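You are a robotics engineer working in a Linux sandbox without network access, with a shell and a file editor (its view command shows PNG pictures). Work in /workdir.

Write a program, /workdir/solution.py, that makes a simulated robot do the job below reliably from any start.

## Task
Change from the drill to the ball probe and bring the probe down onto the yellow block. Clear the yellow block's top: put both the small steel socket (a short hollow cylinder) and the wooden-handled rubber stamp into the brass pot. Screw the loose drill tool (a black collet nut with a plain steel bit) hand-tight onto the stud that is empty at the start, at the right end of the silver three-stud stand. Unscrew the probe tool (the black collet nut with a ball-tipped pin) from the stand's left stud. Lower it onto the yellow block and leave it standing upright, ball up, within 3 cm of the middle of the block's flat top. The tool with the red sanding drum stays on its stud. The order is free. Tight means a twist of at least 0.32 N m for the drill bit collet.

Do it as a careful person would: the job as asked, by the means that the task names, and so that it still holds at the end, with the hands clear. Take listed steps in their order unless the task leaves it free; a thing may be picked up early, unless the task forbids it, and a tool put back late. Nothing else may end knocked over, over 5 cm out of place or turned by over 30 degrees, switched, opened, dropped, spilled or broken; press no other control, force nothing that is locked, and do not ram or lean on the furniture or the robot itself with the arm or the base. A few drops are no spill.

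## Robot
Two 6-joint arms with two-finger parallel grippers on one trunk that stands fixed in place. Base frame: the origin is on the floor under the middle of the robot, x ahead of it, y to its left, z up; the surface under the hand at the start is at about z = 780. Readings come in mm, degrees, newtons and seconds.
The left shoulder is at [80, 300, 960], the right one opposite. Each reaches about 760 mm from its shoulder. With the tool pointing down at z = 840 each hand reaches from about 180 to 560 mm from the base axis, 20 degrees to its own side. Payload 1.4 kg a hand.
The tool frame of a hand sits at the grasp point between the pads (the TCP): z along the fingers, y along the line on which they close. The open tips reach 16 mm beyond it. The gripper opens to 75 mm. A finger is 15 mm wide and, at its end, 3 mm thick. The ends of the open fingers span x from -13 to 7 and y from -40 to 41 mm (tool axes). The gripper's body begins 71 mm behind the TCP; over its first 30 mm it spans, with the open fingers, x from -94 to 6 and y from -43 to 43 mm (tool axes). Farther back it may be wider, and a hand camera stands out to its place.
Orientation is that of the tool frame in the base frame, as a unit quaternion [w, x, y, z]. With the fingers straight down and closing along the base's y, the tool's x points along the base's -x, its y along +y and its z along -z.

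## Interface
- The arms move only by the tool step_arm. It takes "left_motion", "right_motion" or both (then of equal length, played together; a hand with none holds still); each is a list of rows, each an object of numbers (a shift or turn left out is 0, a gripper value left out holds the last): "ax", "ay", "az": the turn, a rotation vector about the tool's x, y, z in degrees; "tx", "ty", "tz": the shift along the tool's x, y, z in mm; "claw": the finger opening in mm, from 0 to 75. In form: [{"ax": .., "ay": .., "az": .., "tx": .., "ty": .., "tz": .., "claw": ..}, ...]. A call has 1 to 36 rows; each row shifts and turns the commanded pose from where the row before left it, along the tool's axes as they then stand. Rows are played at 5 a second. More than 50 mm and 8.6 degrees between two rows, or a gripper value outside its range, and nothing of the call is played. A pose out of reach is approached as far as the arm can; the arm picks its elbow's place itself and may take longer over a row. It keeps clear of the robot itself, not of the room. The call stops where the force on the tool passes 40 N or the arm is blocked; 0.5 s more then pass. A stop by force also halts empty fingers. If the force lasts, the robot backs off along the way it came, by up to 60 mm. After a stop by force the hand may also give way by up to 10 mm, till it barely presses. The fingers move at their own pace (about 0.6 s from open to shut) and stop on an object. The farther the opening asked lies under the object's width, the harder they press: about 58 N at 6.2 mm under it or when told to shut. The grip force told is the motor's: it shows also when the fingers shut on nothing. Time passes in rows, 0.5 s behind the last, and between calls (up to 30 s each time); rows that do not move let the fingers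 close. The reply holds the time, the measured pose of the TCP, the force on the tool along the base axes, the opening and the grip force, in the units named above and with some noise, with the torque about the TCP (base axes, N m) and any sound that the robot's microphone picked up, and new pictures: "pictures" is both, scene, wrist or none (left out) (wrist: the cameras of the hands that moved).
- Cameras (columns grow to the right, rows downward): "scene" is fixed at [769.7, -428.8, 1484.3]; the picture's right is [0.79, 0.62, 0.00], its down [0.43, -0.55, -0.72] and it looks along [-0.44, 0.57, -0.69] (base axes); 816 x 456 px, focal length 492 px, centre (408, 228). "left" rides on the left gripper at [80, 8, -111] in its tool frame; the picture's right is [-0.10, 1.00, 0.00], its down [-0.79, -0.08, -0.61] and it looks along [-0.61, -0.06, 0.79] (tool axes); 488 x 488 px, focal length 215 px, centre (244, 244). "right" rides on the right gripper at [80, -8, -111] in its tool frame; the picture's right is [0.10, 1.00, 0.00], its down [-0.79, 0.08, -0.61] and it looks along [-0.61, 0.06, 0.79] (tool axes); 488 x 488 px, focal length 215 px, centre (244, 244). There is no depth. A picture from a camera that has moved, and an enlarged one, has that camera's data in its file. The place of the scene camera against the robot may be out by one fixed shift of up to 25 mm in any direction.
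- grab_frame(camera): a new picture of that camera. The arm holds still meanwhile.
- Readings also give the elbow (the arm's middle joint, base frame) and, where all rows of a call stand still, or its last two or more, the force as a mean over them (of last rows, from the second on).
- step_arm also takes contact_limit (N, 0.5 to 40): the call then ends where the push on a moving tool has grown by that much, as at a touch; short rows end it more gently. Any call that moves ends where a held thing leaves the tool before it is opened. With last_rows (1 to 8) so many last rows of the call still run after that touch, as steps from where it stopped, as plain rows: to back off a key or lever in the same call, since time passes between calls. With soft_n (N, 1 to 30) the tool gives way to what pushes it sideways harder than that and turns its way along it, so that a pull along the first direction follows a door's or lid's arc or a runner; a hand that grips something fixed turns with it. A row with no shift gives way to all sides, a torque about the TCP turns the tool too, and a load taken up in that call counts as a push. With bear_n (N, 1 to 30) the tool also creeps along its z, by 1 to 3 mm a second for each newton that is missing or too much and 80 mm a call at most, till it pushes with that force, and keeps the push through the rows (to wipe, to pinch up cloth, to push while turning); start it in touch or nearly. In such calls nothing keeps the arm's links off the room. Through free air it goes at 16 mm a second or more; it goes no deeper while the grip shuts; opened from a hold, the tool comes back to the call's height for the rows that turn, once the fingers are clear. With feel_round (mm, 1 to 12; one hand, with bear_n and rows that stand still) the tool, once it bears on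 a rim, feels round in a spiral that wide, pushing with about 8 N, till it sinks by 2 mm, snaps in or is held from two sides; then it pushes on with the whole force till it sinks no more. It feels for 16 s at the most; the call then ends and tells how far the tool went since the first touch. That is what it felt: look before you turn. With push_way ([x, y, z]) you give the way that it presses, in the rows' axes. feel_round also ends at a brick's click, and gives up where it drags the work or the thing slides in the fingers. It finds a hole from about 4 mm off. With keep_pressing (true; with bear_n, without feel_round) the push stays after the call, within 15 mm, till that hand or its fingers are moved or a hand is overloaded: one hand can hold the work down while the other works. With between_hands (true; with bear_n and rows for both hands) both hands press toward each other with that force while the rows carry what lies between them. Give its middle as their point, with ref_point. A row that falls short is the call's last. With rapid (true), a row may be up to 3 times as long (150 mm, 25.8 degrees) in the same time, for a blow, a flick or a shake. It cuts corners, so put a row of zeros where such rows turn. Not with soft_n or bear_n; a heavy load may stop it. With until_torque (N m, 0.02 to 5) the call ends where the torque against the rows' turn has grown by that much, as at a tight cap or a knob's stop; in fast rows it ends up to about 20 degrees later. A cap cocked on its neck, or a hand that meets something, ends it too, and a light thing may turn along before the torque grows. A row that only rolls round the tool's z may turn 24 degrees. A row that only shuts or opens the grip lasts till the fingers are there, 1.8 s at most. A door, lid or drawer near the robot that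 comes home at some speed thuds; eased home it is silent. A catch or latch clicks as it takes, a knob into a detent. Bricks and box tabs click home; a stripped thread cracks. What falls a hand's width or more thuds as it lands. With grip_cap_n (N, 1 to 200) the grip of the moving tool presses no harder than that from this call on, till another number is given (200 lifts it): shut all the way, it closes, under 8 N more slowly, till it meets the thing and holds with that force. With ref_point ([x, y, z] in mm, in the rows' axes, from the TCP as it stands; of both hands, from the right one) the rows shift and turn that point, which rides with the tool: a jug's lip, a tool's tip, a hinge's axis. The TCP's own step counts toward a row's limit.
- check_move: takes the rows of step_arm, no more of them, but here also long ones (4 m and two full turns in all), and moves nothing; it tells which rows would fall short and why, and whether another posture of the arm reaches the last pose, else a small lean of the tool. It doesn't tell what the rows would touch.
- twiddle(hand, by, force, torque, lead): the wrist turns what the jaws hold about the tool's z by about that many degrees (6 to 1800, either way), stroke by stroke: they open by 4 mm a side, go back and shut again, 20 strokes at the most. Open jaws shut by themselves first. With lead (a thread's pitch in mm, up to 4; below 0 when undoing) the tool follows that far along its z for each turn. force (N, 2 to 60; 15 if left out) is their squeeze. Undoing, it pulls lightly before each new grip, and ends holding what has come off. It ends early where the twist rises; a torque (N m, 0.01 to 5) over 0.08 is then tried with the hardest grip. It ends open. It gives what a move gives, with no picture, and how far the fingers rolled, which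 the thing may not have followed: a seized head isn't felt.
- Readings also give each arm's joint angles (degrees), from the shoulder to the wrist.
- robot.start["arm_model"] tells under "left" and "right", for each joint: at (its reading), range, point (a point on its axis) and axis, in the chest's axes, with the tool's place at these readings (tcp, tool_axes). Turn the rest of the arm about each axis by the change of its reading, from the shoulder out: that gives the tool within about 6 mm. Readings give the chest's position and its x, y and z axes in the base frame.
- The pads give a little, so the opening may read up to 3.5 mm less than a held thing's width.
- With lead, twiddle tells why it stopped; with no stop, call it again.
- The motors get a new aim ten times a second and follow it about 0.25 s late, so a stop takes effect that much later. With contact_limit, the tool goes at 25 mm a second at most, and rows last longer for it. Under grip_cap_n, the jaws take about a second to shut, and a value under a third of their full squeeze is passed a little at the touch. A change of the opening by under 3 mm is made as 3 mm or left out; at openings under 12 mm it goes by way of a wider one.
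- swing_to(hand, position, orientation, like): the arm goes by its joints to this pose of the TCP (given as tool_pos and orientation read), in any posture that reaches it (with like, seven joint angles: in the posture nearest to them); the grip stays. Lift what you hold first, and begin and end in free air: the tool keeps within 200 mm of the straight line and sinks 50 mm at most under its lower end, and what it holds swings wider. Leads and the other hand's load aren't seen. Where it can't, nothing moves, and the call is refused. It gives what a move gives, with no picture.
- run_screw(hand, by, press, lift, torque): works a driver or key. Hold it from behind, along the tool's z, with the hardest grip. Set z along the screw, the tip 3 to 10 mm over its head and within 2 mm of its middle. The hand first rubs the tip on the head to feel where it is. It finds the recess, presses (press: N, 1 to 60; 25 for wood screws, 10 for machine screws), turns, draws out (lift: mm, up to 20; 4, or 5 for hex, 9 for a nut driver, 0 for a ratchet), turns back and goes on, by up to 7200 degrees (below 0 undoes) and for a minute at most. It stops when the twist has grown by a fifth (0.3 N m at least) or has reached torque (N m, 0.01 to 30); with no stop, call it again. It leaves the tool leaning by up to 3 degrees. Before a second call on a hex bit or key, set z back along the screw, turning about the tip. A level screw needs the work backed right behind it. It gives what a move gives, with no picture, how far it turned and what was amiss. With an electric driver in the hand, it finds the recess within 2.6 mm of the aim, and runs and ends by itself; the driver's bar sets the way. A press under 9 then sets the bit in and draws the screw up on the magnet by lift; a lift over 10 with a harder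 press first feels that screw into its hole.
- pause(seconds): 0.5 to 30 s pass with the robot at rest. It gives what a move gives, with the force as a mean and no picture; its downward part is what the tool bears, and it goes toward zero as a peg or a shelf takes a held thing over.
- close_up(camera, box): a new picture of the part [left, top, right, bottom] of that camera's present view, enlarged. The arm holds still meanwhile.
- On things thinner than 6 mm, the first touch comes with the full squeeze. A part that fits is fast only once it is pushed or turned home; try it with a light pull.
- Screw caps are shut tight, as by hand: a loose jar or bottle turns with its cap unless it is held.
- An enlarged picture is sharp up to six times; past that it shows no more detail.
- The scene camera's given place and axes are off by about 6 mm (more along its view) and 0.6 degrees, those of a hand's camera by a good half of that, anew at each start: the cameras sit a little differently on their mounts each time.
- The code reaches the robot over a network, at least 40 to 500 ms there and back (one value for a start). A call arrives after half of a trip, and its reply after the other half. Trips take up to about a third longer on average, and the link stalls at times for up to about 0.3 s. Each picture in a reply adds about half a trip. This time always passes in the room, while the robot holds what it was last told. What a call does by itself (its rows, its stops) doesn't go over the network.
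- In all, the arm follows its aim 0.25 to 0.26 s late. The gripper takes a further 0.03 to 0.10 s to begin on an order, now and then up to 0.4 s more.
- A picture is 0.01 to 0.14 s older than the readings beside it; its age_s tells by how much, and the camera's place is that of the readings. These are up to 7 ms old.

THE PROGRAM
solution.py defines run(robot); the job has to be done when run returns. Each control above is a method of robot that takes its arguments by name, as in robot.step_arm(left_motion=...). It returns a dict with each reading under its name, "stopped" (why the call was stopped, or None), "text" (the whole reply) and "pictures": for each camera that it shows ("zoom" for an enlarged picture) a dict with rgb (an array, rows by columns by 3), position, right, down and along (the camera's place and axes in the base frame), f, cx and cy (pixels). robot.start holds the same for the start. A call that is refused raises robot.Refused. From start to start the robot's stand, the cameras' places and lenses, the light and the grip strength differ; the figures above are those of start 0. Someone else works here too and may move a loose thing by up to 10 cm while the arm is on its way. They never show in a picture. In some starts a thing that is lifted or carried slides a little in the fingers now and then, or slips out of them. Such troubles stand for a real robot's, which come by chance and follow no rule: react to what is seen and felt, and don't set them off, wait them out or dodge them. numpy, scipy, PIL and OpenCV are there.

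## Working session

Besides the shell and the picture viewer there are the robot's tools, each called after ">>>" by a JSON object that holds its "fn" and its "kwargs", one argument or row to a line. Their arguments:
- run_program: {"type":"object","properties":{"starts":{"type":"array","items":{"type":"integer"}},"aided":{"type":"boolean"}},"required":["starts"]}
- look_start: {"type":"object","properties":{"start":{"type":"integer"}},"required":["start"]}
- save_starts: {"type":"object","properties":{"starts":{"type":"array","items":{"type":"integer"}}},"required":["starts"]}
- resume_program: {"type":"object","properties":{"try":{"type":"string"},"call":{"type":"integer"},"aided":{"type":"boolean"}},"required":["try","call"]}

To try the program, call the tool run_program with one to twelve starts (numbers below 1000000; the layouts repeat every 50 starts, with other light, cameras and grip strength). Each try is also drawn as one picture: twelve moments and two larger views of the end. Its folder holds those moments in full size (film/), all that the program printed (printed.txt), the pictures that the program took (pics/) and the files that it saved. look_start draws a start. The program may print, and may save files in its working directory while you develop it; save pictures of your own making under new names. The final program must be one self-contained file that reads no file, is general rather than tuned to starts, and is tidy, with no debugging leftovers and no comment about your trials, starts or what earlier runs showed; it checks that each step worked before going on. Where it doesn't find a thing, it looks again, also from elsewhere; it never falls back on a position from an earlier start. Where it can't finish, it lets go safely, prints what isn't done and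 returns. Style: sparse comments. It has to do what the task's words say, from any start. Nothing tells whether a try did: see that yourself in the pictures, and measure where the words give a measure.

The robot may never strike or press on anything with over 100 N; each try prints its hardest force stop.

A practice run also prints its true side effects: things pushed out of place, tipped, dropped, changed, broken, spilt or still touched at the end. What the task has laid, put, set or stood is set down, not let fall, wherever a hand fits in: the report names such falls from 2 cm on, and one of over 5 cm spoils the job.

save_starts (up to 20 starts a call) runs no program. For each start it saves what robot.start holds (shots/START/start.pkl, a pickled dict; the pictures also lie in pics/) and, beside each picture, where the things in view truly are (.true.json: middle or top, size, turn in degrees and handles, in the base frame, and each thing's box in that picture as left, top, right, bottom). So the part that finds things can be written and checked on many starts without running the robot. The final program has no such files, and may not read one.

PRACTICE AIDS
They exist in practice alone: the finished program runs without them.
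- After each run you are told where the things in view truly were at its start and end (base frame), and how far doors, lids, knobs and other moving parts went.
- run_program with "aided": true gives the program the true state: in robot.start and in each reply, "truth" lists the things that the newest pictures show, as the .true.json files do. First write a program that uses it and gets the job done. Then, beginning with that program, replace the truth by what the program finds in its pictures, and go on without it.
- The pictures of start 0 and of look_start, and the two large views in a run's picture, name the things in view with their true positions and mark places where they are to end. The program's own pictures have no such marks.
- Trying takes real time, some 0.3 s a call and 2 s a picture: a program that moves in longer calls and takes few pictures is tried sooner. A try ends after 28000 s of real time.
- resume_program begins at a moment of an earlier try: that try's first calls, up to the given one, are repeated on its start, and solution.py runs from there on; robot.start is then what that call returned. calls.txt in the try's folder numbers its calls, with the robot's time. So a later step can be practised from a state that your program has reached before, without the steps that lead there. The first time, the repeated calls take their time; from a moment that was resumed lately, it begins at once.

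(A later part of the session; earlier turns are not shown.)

>>> {"fn": "run_program", "kwargs": {
  "starts": [0,2,3,4,5,6],
  "aided": true
}}

```text
start 0: the program ran to its end; ended at 961 s after 479 calls; force stops 0; side effects: probe collet tipped; picture: runs/025_start0/film.png
truly, at the start (base frame, mm): socket middle [580.0, 144.0, 852.0], turned -90.0 degrees; brass oil pot middle [600.0, -120.0, 820.0], turned -90.0 degrees; rubber stamp middle [580.0, 78.0, 872.0], turned -90.0 degrees; right collet stud middle [400.0, -5.0, 809.0], turned -90.0 degrees; left collet stud middle [400.0, 165.0, 809.0], turned -90.0 degrees; ball probe collet middle [400.0, 165.0, 853.0], turned -90.0 degrees; yellow block top top [580.0, 110.0, 835.0], turned 0.0 degrees; sanding block middle [380.0, 480.0, 795.0], turned -80.0 degrees; sanding drum collet middle [400.0, 80.0, 853.0], turned -90.0 degrees; drill bit collet middle [490.0, -110.0, 817.0], turned -90.0 degrees; small yellow block middle [578.0, 110.0, 813.0], turned 0.0 degrees; sponge middle [380.0, 630.0, 796.0]; index card middle [510.0, 640.0, 781.0], turned -95.0 degrees; molded cover middle [680.0, 570.0, 797.0], turned -86.0 degrees; scrap tin middle [800.0, 350.0, 818.0], turned -90.0 degrees
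truly, at the end (base frame, mm): socket middle [624.0, -118.0, 792.0], turned 23.0 degrees; brass oil pot middle [604.0, -125.0, 820.0], turned -83.0 degrees; rubber stamp middle [600.0, -128.0, 837.0], turned -33.0 degrees; right collet stud middle [400.0, -5.0, 809.0], turned -90.0 degrees; left collet stud middle [400.0, 165.0, 809.0], turned -90.0 degrees; ball probe collet middle [612.0, -58.0, 794.0], turned -103.0 degrees; yellow block top top [580.0, 110.0, 835.0], turned 0.0 degrees; sanding block middle [380.0, 480.0, 795.0], turned -80.0 degrees; sanding drum collet middle [400.0, 80.0, 853.0], turned -90.0 degrees; sponge middle [380.0, 630.0, 796.0]; drill bit collet middle [400.0, -5.0, 853.0], turned -52.0 degrees; index card middle [510.0, 640.0, 781.0], turned -95.0 degrees; small yellow block middle [579.0, 110.0, 813.0], turned 0.0 degrees
Not done: stand the probe tool on the block (the probe tool lies where it cannot be stood up).

start 2: the program ran to its end; ended at 857 s after 491 calls; force stops 0; side effects: probe collet tipped; probe collet was dropped, not set down; picture: runs/025_start2/film.png
truly, at the start (base frame, mm): socket middle [630.0, 94.0, 852.0], turned -90.0 degrees; brass oil pot middle [650.0, -170.0, 820.0], turned -90.0 degrees; rubber stamp middle [630.0, 28.0, 872.0], turned -90.0 degrees; right collet stud middle [450.0, -55.0, 809.0], turned -90.0 degrees; left collet stud middle [450.0, 115.0, 809.0], turned -90.0 degrees; ball probe collet middle [450.0, 115.0, 853.0], turned -90.0 degrees; yellow block top top [630.0, 60.0, 835.0], turned 0.0 degrees; sanding block middle [430.0, 430.0, 795.0], turned -80.0 degrees; drill bit collet middle [540.0, -160.0, 817.0], turned -90.0 degrees; sanding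 drum collet middle [450.0, 30.0, 853.0], turned -90.0 degrees; sponge middle [430.0, 580.0, 796.0]; small yellow block middle [628.0, 60.0, 813.0], turned 0.0 degrees; index card middle [560.0, 590.0, 781.0], turned -95.0 degrees; molded cover middle [730.0, 520.0, 797.0], turned -86.0 degrees; marker pen middle [400.0, 730.0, 789.0], turned -85.0 degrees
truly, at the end (base frame, mm): socket middle [591.0, 80.0, 846.0], turned -105.0 degrees; brass oil pot middle [652.0, -172.0, 820.0], turned -93.0 degrees; rubber stamp middle [652.0, -172.0, 841.0], turned -175.0 degrees; right collet stud middle [450.0, -55.0, 809.0], turned -90.0 degrees; left collet stud middle [450.0, 115.0, 809.0], turned -90.0 degrees; ball probe collet middle [909.0, 0.0, 794.0], turned 148.0 degrees; yellow block top top [630.0, 60.0, 835.0], turned 0.0 degrees; sanding block middle [430.0, 430.0, 795.0], turned -80.0 degrees; sponge middle [430.0, 580.0, 796.0]; drill bit collet middle [450.0, -55.0, 853.0], turned -46.0 degrees; sanding drum collet middle [450.0, 30.0, 853.0], turned -90.0 degrees; index card middle [560.0, 590.0, 781.0], turned -95.0 degrees; marker pen middle [400.0, 730.0, 789.0], turned -85.0 degrees
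Not done: put the socket into the pot (the socket cannot be passed to the right hand).
Not done: stand the probe tool on the block (the probe tool was not found).

start 3: the program ran to its end; ended at 810 s after 436 calls; force stops 0; side effects: probe collet tipped; picture: runs/025_start3/film.png
truly, at the start (base frame, mm): socket middle [630.0, 194.0, 852.0], turned -90.0 degrees; brass oil pot middle [650.0, -70.0, 820.0], turned -90.0 degrees; rubber stamp middle [630.0, 128.0, 872.0], turned -90.0 degrees; right collet stud middle [450.0, 45.0, 809.0], turned -90.0 degrees; left collet stud middle [450.0, 215.0, 809.0], turned -90.0 degrees; ball probe collet middle [450.0, 215.0, 853.0], turned -90.0 degrees; yellow block top top [630.0, 160.0, 835.0], turned 0.0 degrees; sanding drum collet middle [450.0, 130.0, 853.0], turned -90.0 degrees; sanding block middle [430.0, 530.0, 795.0], turned -80.0 degrees; small yellow block middle [628.0, 160.0, 813.0], turned 0.0 degrees; drill bit collet middle [540.0, -60.0, 817.0], turned -90.0 degrees; sponge middle [430.0, 680.0, 796.0]; index card middle [560.0, 690.0, 781.0], turned -95.0 degrees
truly, at the end (base frame, mm): socket middle [592.0, 138.0, 848.0], turned -42.0 degrees; brass oil pot middle [650.0, -70.0, 820.0], turned -90.0 degrees; rubber stamp middle [512.0, 187.0, 804.0], turned -140.0 degrees; right collet stud middle [450.0, 45.0, 809.0], turned -90.0 degrees; left collet stud middle [450.0, 215.0, 809.0], turned -90.0 degrees; ball probe collet middle [875.0, 170.0, 794.0], turned -168.0 degrees; yellow block top top [630.0, 160.0, 835.0], turned 0.0 degrees; sanding block middle [430.0, 530.0, 795.0], turned -80.0 degrees; sanding drum collet middle [450.0, 130.0, 853.0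], turned -90.0 degrees; drill bit collet middle [450.0, 45.0, 853.0], turned -41.0 degrees; sponge middle [430.0, 680.0, 796.0]; small yellow block middle [628.0, 160.0, 813.0], turned 0.0 degrees
Not done: put the socket into the pot (the socket cannot be passed to the right hand).
Not done: put the stamp into the pot (the stamp lies where it cannot be stood up).
Not done: stand the probe tool on the block (the probe tool was not found).

start 4: the program ran to its end; ended at 932 s after 477 calls; force stops 0; side effects: probe collet tipped; picture: runs/025_start4/film.png
truly, at the start (base frame, mm): socket middle [630.0, 144.0, 852.0], turned -90.0 degrees; brass oil pot middle [650.0, -120.0, 820.0], turned -90.0 degrees; rubber stamp middle [630.0, 78.0, 872.0], turned -90.0 degrees; right collet stud middle [450.0, -5.0, 809.0], turned -90.0 degrees; left collet stud middle [450.0, 165.0, 809.0], turned -90.0 degrees; ball probe collet middle [450.0, 165.0, 853.0], turned -90.0 degrees; yellow block top top [630.0, 110.0, 835.0], turned 0.0 degrees; sanding block middle [430.0, 480.0, 795.0], turned -80.0 degrees; sanding drum collet middle [450.0, 80.0, 853.0], turned -90.0 degrees; drill bit collet middle [540.0, -110.0, 817.0], turned -90.0 degrees; small yellow block middle [628.0, 110.0, 813.0], turned 0.0 degrees; index card middle [560.0, 640.0, 781.0], turned -95.0 degrees; molded cover middle [730.0, 570.0, 797.0], turned -86.0 degrees
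truly, at the end (base frame, mm): socket middle [677.0, -113.0, 792.0], turned -168.0 degrees; brass oil pot middle [659.0, -117.0, 820.0], turned -92.0 degrees; rubber stamp middle [657.0, -118.0, 842.0], turned -71.0 degrees; right collet stud middle [450.0, -5.0, 809.0], turned -90.0 degrees; left collet stud middle [450.0, 165.0, 809.0], turned -90.0 degrees; ball probe collet middle [616.0, 100.0, 849.0], turned -80.0 degrees; yellow block top top [630.0, 110.0, 835.0], turned 0.0 degrees; sanding drum collet middle [450.0, 80.0, 853.0], turned -90.0 degrees; drill bit collet middle [450.0, -5.0, 853.0], turned -35.0 degrees
Not done: stand the probe tool on the block (the probe tool lies where it cannot be stood up).

start 5: the program ran to its end; ended at 876 s after 537 calls; force stops 0; side effects: none; picture: runs/025_start5/film.png
truly, at the start (base frame, mm): socket middle [580.0, 144.0, 852.0], turned -90.0 degrees; brass oil pot middle [600.0, -120.0, 820.0], turned -90.0 degrees; rubber stamp middle [580.0, 78.0, 872.0], turned -90.0 degrees; right collet stud middle [400.0, -5.0, 809.0], turned -90.0 degrees; left collet stud middle [400.0, 165.0, 809.0], turned -90.0 degrees; ball probe collet middle [400.0, 165.0, 853.0], turned -90.0 degrees; yellow block top top [580.0, 110.0, 835.0], turned 0.0 degrees; sanding block middle [380.0, 480.0, 795.0], turned -80.0 degrees; sanding drum collet middle [400.0, 80.0, 853.0], turned -90.0 degrees; drill bit collet middle [490.0, -110.0, 817.0], turned -90.0 degrees; small yellow block middle [578.0, 110.0, 813.0], turned 0.0 degrees; sponge middle [380.0, 630.0, 796.0]; index card middle [510.0, 640.0, 781.0], turned -95.0 degrees; molded cover middle [680.0, 570.0, 797.0], turned -86.0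 degrees; scrap tin middle [800.0, 350.0, 818.0], turned -90.0 degrees
truly, at the end (base frame, mm): brass oil pot middle [605.0, -121.0, 820.0], turned -88.0 degrees; rubber stamp middle [606.0, -120.0, 851.0], turned -161.0 degrees; right collet stud middle [400.0, -5.0, 809.0], turned -90.0 degrees; left collet stud middle [400.0, 165.0, 809.0], turned -90.0 degrees; ball probe collet middle [584.0, 112.0, 873.0], turned -78.0 degrees; yellow block top top [580.0, 110.0, 835.0], turned 0.0 degrees; sanding block middle [380.0, 480.0, 795.0], turned -80.0 degrees; sanding drum collet middle [400.0, 80.0, 853.0], turned -90.0 degrees; sponge middle [380.0, 630.0, 796.0]; index card middle [510.0, 640.0, 781.0], turned -95.0 degrees; drill bit collet middle [400.0, -5.0, 853.0], turned 154.0 degrees; small yellow block middle [578.0, 110.0, 813.0], turned 0.0 degrees

start 6: the program ran to its end; ended at 739 s after 431 calls; force stops 0; side effects: probe collet tipped; picture: runs/025_start6/film.png
truly, at the start (base frame, mm): socket middle [680.0, 144.0, 852.0], turned -90.0 degrees; brass oil pot middle [700.0, -120.0, 820.0], turned -90.0 degrees; rubber stamp middle [680.0, 78.0, 872.0], turned -90.0 degrees; right collet stud middle [500.0, -5.0, 809.0], turned -90.0 degrees; left collet stud middle [500.0, 165.0, 809.0], turned -90.0 degrees; ball probe collet middle [500.0, 165.0, 853.0], turned -90.0 degrees; yellow block top top [680.0, 110.0, 835.0], turned 0.0 degrees; sanding block middle [480.0, 480.0, 795.0], turned -80.0 degrees; sanding drum collet middle [500.0, 80.0, 853.0], turned -90.0 degrees; drill bit collet middle [590.0, -110.0, 817.0], turned -90.0 degrees; small yellow block middle [678.0, 110.0, 813.0], turned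 0.0 degrees; sponge middle [480.0, 630.0, 796.0]; index card middle [610.0, 640.0, 781.0], turned -95.0 degrees
truly, at the end (base frame, mm): socket middle [659.0, 161.0, 848.0], turned -12.0 degrees; brass oil pot middle [706.0, -119.0, 820.0], turned -95.0 degrees; rubber stamp middle [705.0, -119.0, 835.0], turned -95.0 degrees; right collet stud middle [500.0, -5.0, 809.0], turned -90.0 degrees; left collet stud middle [500.0, 165.0, 809.0], turned -90.0 degrees; ball probe collet middle [682.0, 131.0, 852.0], turned -16.0 degrees; yellow block top top [680.0, 110.0, 835.0], turned 0.0 degrees; sanding drum collet middle [500.0, 80.0, 853.0], turned -90.0 degrees; drill bit collet middle [500.0, -5.0, 853.0], turned -54.0 degrees
Not done: put the socket into the pot (the socket cannot be passed to the right hand).
Not done: stand the probe tool on the block (the probe tool lies where it cannot be stood up).
```

```bash
cd /workdir; ls; ls runs | tail -20; grep -E "^X[-!]|BUG" runs/025_start*/log.txt | cut -c1-220 | head -120
```

```text
dev
pics
runs
shots
solution.py
src
src_020
src_024
start0
summ.py
022_start12
023_start16
024_start11
024_start12
024_start15
024_start20
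024_start21
024_start22
024_start23
024_start24
024_start25
024_start26
024_start27
024_start3
025_start0
025_start2
025_start3
025_start4
025_start5
025_start6
runs/025_start0/log.txt:X- toppled drill tool [ 506.9 -113.4  811.4] [ 0.1 -0.9  0.5]
runs/025_start0/log.txt:X! pick: toppled
runs/025_start0/log.txt:X! mount_drill: toppled
runs/025_start0/log.txt:X- find drill tool True True [ 507.1 -107.6  816.3] {'centre': [490.0, -114.0, 817.0], 'yaw': -125.0, 'tilt': 0, 'foot_top_z': [780.0, 854.0]}
runs/025_start0/log.txt:X- toppled socket [551.  125.5 855. ] [-0.   0.7  0.7]
runs/025_start0/log.txt:X! pick: toppled
runs/025_start0/log.txt:X! carry: toppled
runs/025_start0/log.txt:X! pass_over: toppled
runs/025_start0/log.txt:X! put_in_pot: toppled
runs/025_start0/log.txt:X- find socket True False [538.  140.5 844.3] {'centre': [523.0, 136.0, 846.0], 'yaw': -140.0, 'tilt': 86, 'foot_top_z': [832.0, 860.0]}
runs/025_start0/log.txt:X- toppled stamp [589.6 102.4 867.8] [-0.7  0.2  0.7]
runs/025_start0/log.txt:X! pick: toppled
runs/025_start0/log.txt:X! put_in_pot: toppled
runs/025_start0/log.txt:X- find stamp False True  {'centre': [512.0, 40.0, 846.0], 'yaw': -68.0, 'tilt': 91, 'foot_top_z': [827.0, 864.0]}
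runs/025_start0/log.txt:X- find stamp True False [525.4  46.3 842.3] {'centre': [512.0, 40.0, 846.0], 'yaw': -68.0, 'tilt': 91, 'foot_top_z': [827.0, 864.0]}
runs/025_start0/log.txt:X- find stamp False True  {'centre': [602.0, -125.0, 837.0], 'yaw': -35.0, 'tilt': 10, 'foot_top_z': [794.0, 880.0]}
runs/025_start0/log.txt:X- find stamp True True [ 616.9 -123.9  838.9] {'centre': [602.0, -125.0, 837.0], 'yaw': -35.0, 'tilt': 10, 'foot_top_z': [794.0, 880.0]}
runs/025_start0/log.txt:X- toppled probe tool [579.5 167.5 866.9] [-0.4 -0.8  0.4]
runs/025_start0/log.txt:X! move_probe: toppled
runs/025_start0/log.txt:X- find probe tool False True  {'centre': [612.0, -58.0, 794.0], 'yaw': -103.0, 'tilt': 107, 'foot_top_z': [756.0, 832.0]}
runs/025_start0/log.txt:X- find probe tool False True  {'centre': [612.0, -58.0, 794.0], 'yaw': -103.0, 'tilt': 107, 'foot_top_z': [756.0, 832.0]}
runs/025_start0/log.txt:X- find probe tool False True  {'centre': [612.0, -58.0, 794.0], 'yaw': -103.0, 'tilt': 107, 'foot_top_z': [756.0, 832.0]}
runs/025_start0/log.txt:X- find probe tool False True  {'centre': [612.0, -58.0, 794.0], 'yaw': -103.0, 'tilt': 107, 'foot_top_z': [756.0, 832.0]}
runs/025_start0/log.txt:X- find probe tool True False [630.4 -52.2 800. ] {'centre': [612.0, -58.0, 794.0], 'yaw': -103.0, 'tilt': 107, 'foot_top_z': [756.0, 832.0]}
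runs/025_start0/log.txt:X! stand_up: the probe tool lies where it cannot be stood up
runs/025_start0/log.txt:X! move_probe: the probe tool lies where it cannot be stood up
runs/025_start0/log.txt:X! stand_up: the probe tool lies where it cannot be stood up
runs/025_start0/log.txt:X! move_probe: the probe tool lies where it cannot be stood up
runs/025_start0/log.txt:X! stand_up: the probe tool lies where it cannot be stood up
runs/025_start0/log.txt:X! move_probe: the probe tool lies where it cannot be stood up
runs/025_start0/log.txt:X! stand_up: the probe tool lies where it cannot be stood up
runs/025_start0/log.txt:X! move_probe: the probe tool lies where it cannot be stood up
runs/025_start0/log.txt:X! stand_up: the probe tool lies where it cannot be stood up
runs/025_start0/log.txt:X! move_probe: the probe tool lies where it cannot be stood up
runs/025_start2/log.txt:X- toppled drill tool [ 491.5 -152.6  811.4] [-0.3 -0.8  0.5]
runs/025_start2/log.txt:X! pick: toppled
runs/025_start2/log.txt:X! mount_drill: toppled
runs/025_start2/log.txt:X- find drill tool True True [ 495.5 -146.6  815.9] {'centre': [497.0, -149.0, 817.0], 'yaw': -118.0, 'tilt': 0, 'foot_top_z': [780.0, 854.0]}
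runs/025_start2/log.txt:X- toppled socket [606.7  78.3 853.4] [-0.5  0.5  0.7]
runs/025_start2/log.txt:X! pick: toppled
runs/025_start2/log.txt:X! put_in_pot: toppled
runs/025_start2/log.txt:X- find socket True False [595.5  88.5 842.6] {'centre': [590.0, 79.0, 846.0], 'yaw': -104.0, 'tilt': 89, 'foot_top_z': [832.0, 859.0]}
runs/025_start2/log.txt:X! pass_over: the socket cannot be passed to the right hand
runs/025_start2/log.txt:X! put_in_pot: the socket cannot be passed to the right hand
runs/025_start2/log.txt:X! pass_over: the socket cannot be passed to the right hand
runs/025_start2/log.txt:X! put_in_pot: the socket cannot be passed to the right hand
runs/025_start2/log.txt:X! pass_over: the socket cannot be passed to the right hand
runs/025_start2/log.txt:X! put_in_pot: the socket cannot be passed to the right hand
runs/025_start2/log.txt:X! pass_over: the socket cannot be passed to the right hand
runs/025_start2/log.txt:X! put_in_pot: the socket cannot be passed to the right hand
runs/025_start2/log.txt:X! pass_over: the socket cannot be passed to the right hand
runs/025_start2/log.txt:X! put_in_pot: the socket cannot be passed to the right hand
runs/025_start2/log.txt:X- toppled stamp [585.9  81.3 869.7] [ 0.3 -0.8  0.6]
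runs/025_start2/log.txt:X! pick: toppled
runs/025_start2/log.txt:X! put_in_pot: toppled
runs/025_start2/log.txt:X- find stamp True True [604.6  46.7 871.2] {'centre': [600.0, 40.0, 873.0], 'yaw': -155.0, 'tilt': 4, 'foot_top_z': [832.0, 914.0]}
runs/025_start2/log.txt:X- find stamp True True [ 649.9 -172.3  841.8] {'centre': [652.0, -172.0, 841.0], 'yaw': -175.0, 'tilt': 0, 'foot_top_z': [802.0, 881.0]}
runs/025_start2/log.txt:X! pass_over: the socket cannot be passed to the right hand
runs/025_start2/log.txt:X! put_in_pot: the socket cannot be passed to the right hand
runs/025_start2/log.txt:X! pass_over: the socket cannot be passed to the right hand
runs/025_start2/log.txt:X! put_in_pot: the socket cannot be passed to the right hand
runs/025_start2/log.txt:X! pass_over: the socket cannot be passed to the right hand
runs/025_start2/log.txt:X! put_in_pot: the socket cannot be passed to the right hand
runs/025_start2/log.txt:X! pass_over: the socket cannot be passed to the right hand
runs/025_start2/log.txt:X! put_in_pot: the socket cannot be passed to the right hand
runs/025_start2/log.txt:X! pass_over: the socket cannot be passed to the right hand
runs/025_start2/log.txt:X! put_in_pot: the socket cannot be passed to the right hand
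runs/025_start2/log.txt:X- toppled probe tool [601.   10.3 859.8] [0.2 0.8 0.5]
runs/025_start2/log.txt:X! move_probe: toppled
runs/025_start2/log.txt:X- find probe tool False True  {'centre': [909.0, 0.0, 794.0], 'yaw': 148.0, 'tilt': 107, 'foot_top_z': [755.0, 833.0]}
runs/025_start2/log.txt:X- find probe tool False True  {'centre': [909.0, 0.0, 794.0], 'yaw': 148.0, 'tilt': 107, 'foot_top_z': [755.0, 833.0]}
runs/025_start2/log.txt:X- find probe tool False True  {'centre': [909.0, 0.0, 794.0], 'yaw': 148.0, 'tilt': 107, 'foot_top_z': [755.0, 833.0]}
runs/025_start2/log.txt:X- find probe tool False True  {'centre': [909.0, 0.0, 794.0], 'yaw': 148.0, 'tilt': 107, 'foot_top_z': [755.0, 833.0]}
runs/025_start2/log.txt:X- find probe tool False True  {'centre': [909.0, 0.0, 794.0], 'yaw': 148.0, 'tilt': 107, 'foot_top_z': [755.0, 833.0]}
runs/025_start2/log.txt:X! search: the probe tool was not found
runs/025_start2/log.txt:X! move_probe: the probe tool was not found
runs/025_start2/log.txt:X- find probe tool False True  {'centre': [909.0, 0.0, 794.0], 'yaw': 148.0, 'tilt': 107, 'foot_top_z': [755.0, 833.0]}
runs/025_start2/log.txt:X- find probe tool False True  {'centre': [909.0, 0.0, 794.0], 'yaw': 148.0, 'tilt': 107, 'foot_top_z': [755.0, 833.0]}
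runs/025_start2/log.txt:X- find probe tool False True  {'centre': [909.0, 0.0, 794.0], 'yaw': 148.0, 'tilt': 107, 'foot_top_z': [755.0, 833.0]}
runs/025_start2/log.txt:X- find probe tool False True  {'centre': [909.0, 0.0, 794.0], 'yaw': 148.0, 'tilt': 107, 'foot_top_z': [755.0, 833.0]}
runs/025_start2/log.txt:X! search: the probe tool was not found
runs/025_start2/log.txt:X! move_probe: the probe tool was not found
runs/025_start2/log.txt:X- find probe tool False True  {'centre': [909.0, 0.0, 794.0], 'yaw': 148.0, 'tilt': 107, 'foot_top_z': [755.0, 833.0]}
runs/025_start2/log.txt:X- find probe tool False True  {'centre': [909.0, 0.0, 794.0], 'yaw': 148.0, 'tilt': 107, 'foot_top_z': [755.0, 833.0]}
runs/025_start2/log.txt:X- find probe tool False True  {'centre': [909.0, 0.0, 794.0], 'yaw': 148.0, 'tilt': 107, 'foot_top_z': [755.0, 833.0]}
runs/025_start2/log.txt:X- find probe tool False True  {'centre': [909.0, 0.0, 794.0], 'yaw': 148.0, 'tilt': 107, 'foot_top_z': [755.0, 833.0]}
runs/025_start2/log.txt:X! search: the probe tool was not found
runs/025_start2/log.txt:X! move_probe: the probe tool was not found
runs/025_start2/log.txt:X- find probe tool False True  {'centre': [909.0, 0.0, 794.0], 'yaw': 148.0, 'tilt': 107, 'foot_top_z': [755.0, 833.0]}
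runs/025_start2/log.txt:X- find probe tool False True  {'centre': [909.0, 0.0, 794.0], 'yaw': 148.0, 'tilt': 107, 'foot_top_z': [755.0, 833.0]}
runs/025_start2/log.txt:X- find probe tool False True  {'centre': [909.0, 0.0, 794.0], 'yaw': 148.0, 'tilt': 107, 'foot_top_z': [755.0, 833.0]}
runs/025_start2/log.txt:X- find probe tool False True  {'centre': [909.0, 0.0, 794.0], 'yaw': 148.0, 'tilt': 107, 'foot_top_z': [755.0, 833.0]}
runs/025_start2/log.txt:X! search: the probe tool was not found
runs/025_start2/log.txt:X! move_probe: the probe tool was not found
runs/025_start2/log.txt:X- find probe tool False True  {'centre': [909.0, 0.0, 794.0], 'yaw': 148.0, 'tilt': 107, 'foot_top_z': [755.0, 833.0]}
runs/025_start2/log.txt:X- find probe tool False True  {'centre': [909.0, 0.0, 794.0], 'yaw': 148.0, 'tilt': 107, 'foot_top_z': [755.0, 833.0]}
runs/025_start2/log.txt:X- find probe tool False True  {'centre': [909.0, 0.0, 794.0], 'yaw': 148.0, 'tilt': 107, 'foot_top_z': [755.0, 833.0]}
runs/025_start2/log.txt:X- find probe tool False True  {'centre': [909.0, 0.0, 794.0], 'yaw': 148.0, 'tilt': 107, 'foot_top_z': [755.0, 833.0]}
runs/025_start2/log.txt:X! search: the probe tool was not found
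runs/025_start2/log.txt:X! move_probe: the probe tool was not found
runs/025_start3/log.txt:X- toppled drill tool [502.9 -79.8 811.4] [ 0.1 -0.9  0.5]
runs/025_start3/log.txt:X! pick: toppled
runs/025_start3/log.txt:X! mount_drill: toppled
runs/025_start3/log.txt:X- find drill tool True True [504.4 -68.3 817. ] {'centre': [503.0, -74.0, 817.0], 'yaw': -124.0, 'tilt': 0, 'foot_top_z': [780.0, 854.0]}
runs/025_start3/log.txt:X- toppled socket [593.4 153.6 852. ] [-0.1  0.7  0.7]
runs/025_start3/log.txt:X! pick: toppled
runs/025_start3/log.txt:X! carry: toppled
runs/025_start3/log.txt:X! pass_over: toppled
runs/025_start3/log.txt:X! put_in_pot: toppled
runs/025_start3/log.txt:X- find socket True False [588.8 151.1 840.2] {'centre': [592.0, 144.0, 848.0], 'yaw': -43.0, 'tilt': 4, 'foot_top_z': [833.0, 863.0]}
runs/025_start3/log.txt:X! pass_over: the socket cannot be passed to the right hand
runs/025_start3/log.txt:X! put_in_pot: the socket cannot be passed to the right hand
runs/025_start3/log.txt:X! pass_over: the socket cannot be passed to the right hand
runs/025_start3/log.txt:X! put_in_pot: the socket cannot be passed to the right hand
runs/025_start3/log.txt:X! pass_over: the socket cannot be passed to the right hand
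runs/025_start3/log.txt:X! put_in_pot: the socket cannot be passed to the right hand
runs/025_start3/log.txt:X! pass_over: the socket cannot be passed to the right hand
runs/025_start3/log.txt:X! put_in_pot: the socket cannot be passed to the right hand
runs/025_start3/log.txt:X! pass_over: the socket cannot be passed to the right hand
runs/025_start3/log.txt:X! put_in_pot: the socket cannot be passed to the right hand
```

```bash
cd /workdir; wc -l src/*.py dev/core.py; cat dev/build.sh; cat dev/sol_dev.py; cat dev/sol_res.py; cat dev/sol_fault.py
```

```text
   322 src/a_geom.py
   205 src/b_vision.py
   295 src/c_arm.py
   231 src/d_cell.py
   536 src/e_job.py
  1589 dev/core.py
  3178 total
#!/bin/bash
cat /workdir/src/[a-z]_*.py > /workdir/dev/core.py
import sys; sys.path.insert(0,'/workdir/dev')
from dbg import *
import core
run=wrap_run(core.run)
import sys; sys.path.insert(0,'/workdir/dev')
from dbg import *
import core, scen
def body(robot):
    run,state,code=scen.pick(robot.start['time_s'])
    job=restore(run,state,robot); exec(code,dict(globals(),job=job))
run=wrap_run(body)
import sys; sys.path.insert(0,'/workdir/dev')
from dbg import *
import core, faults
run=wrap_run(faults.body)
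```

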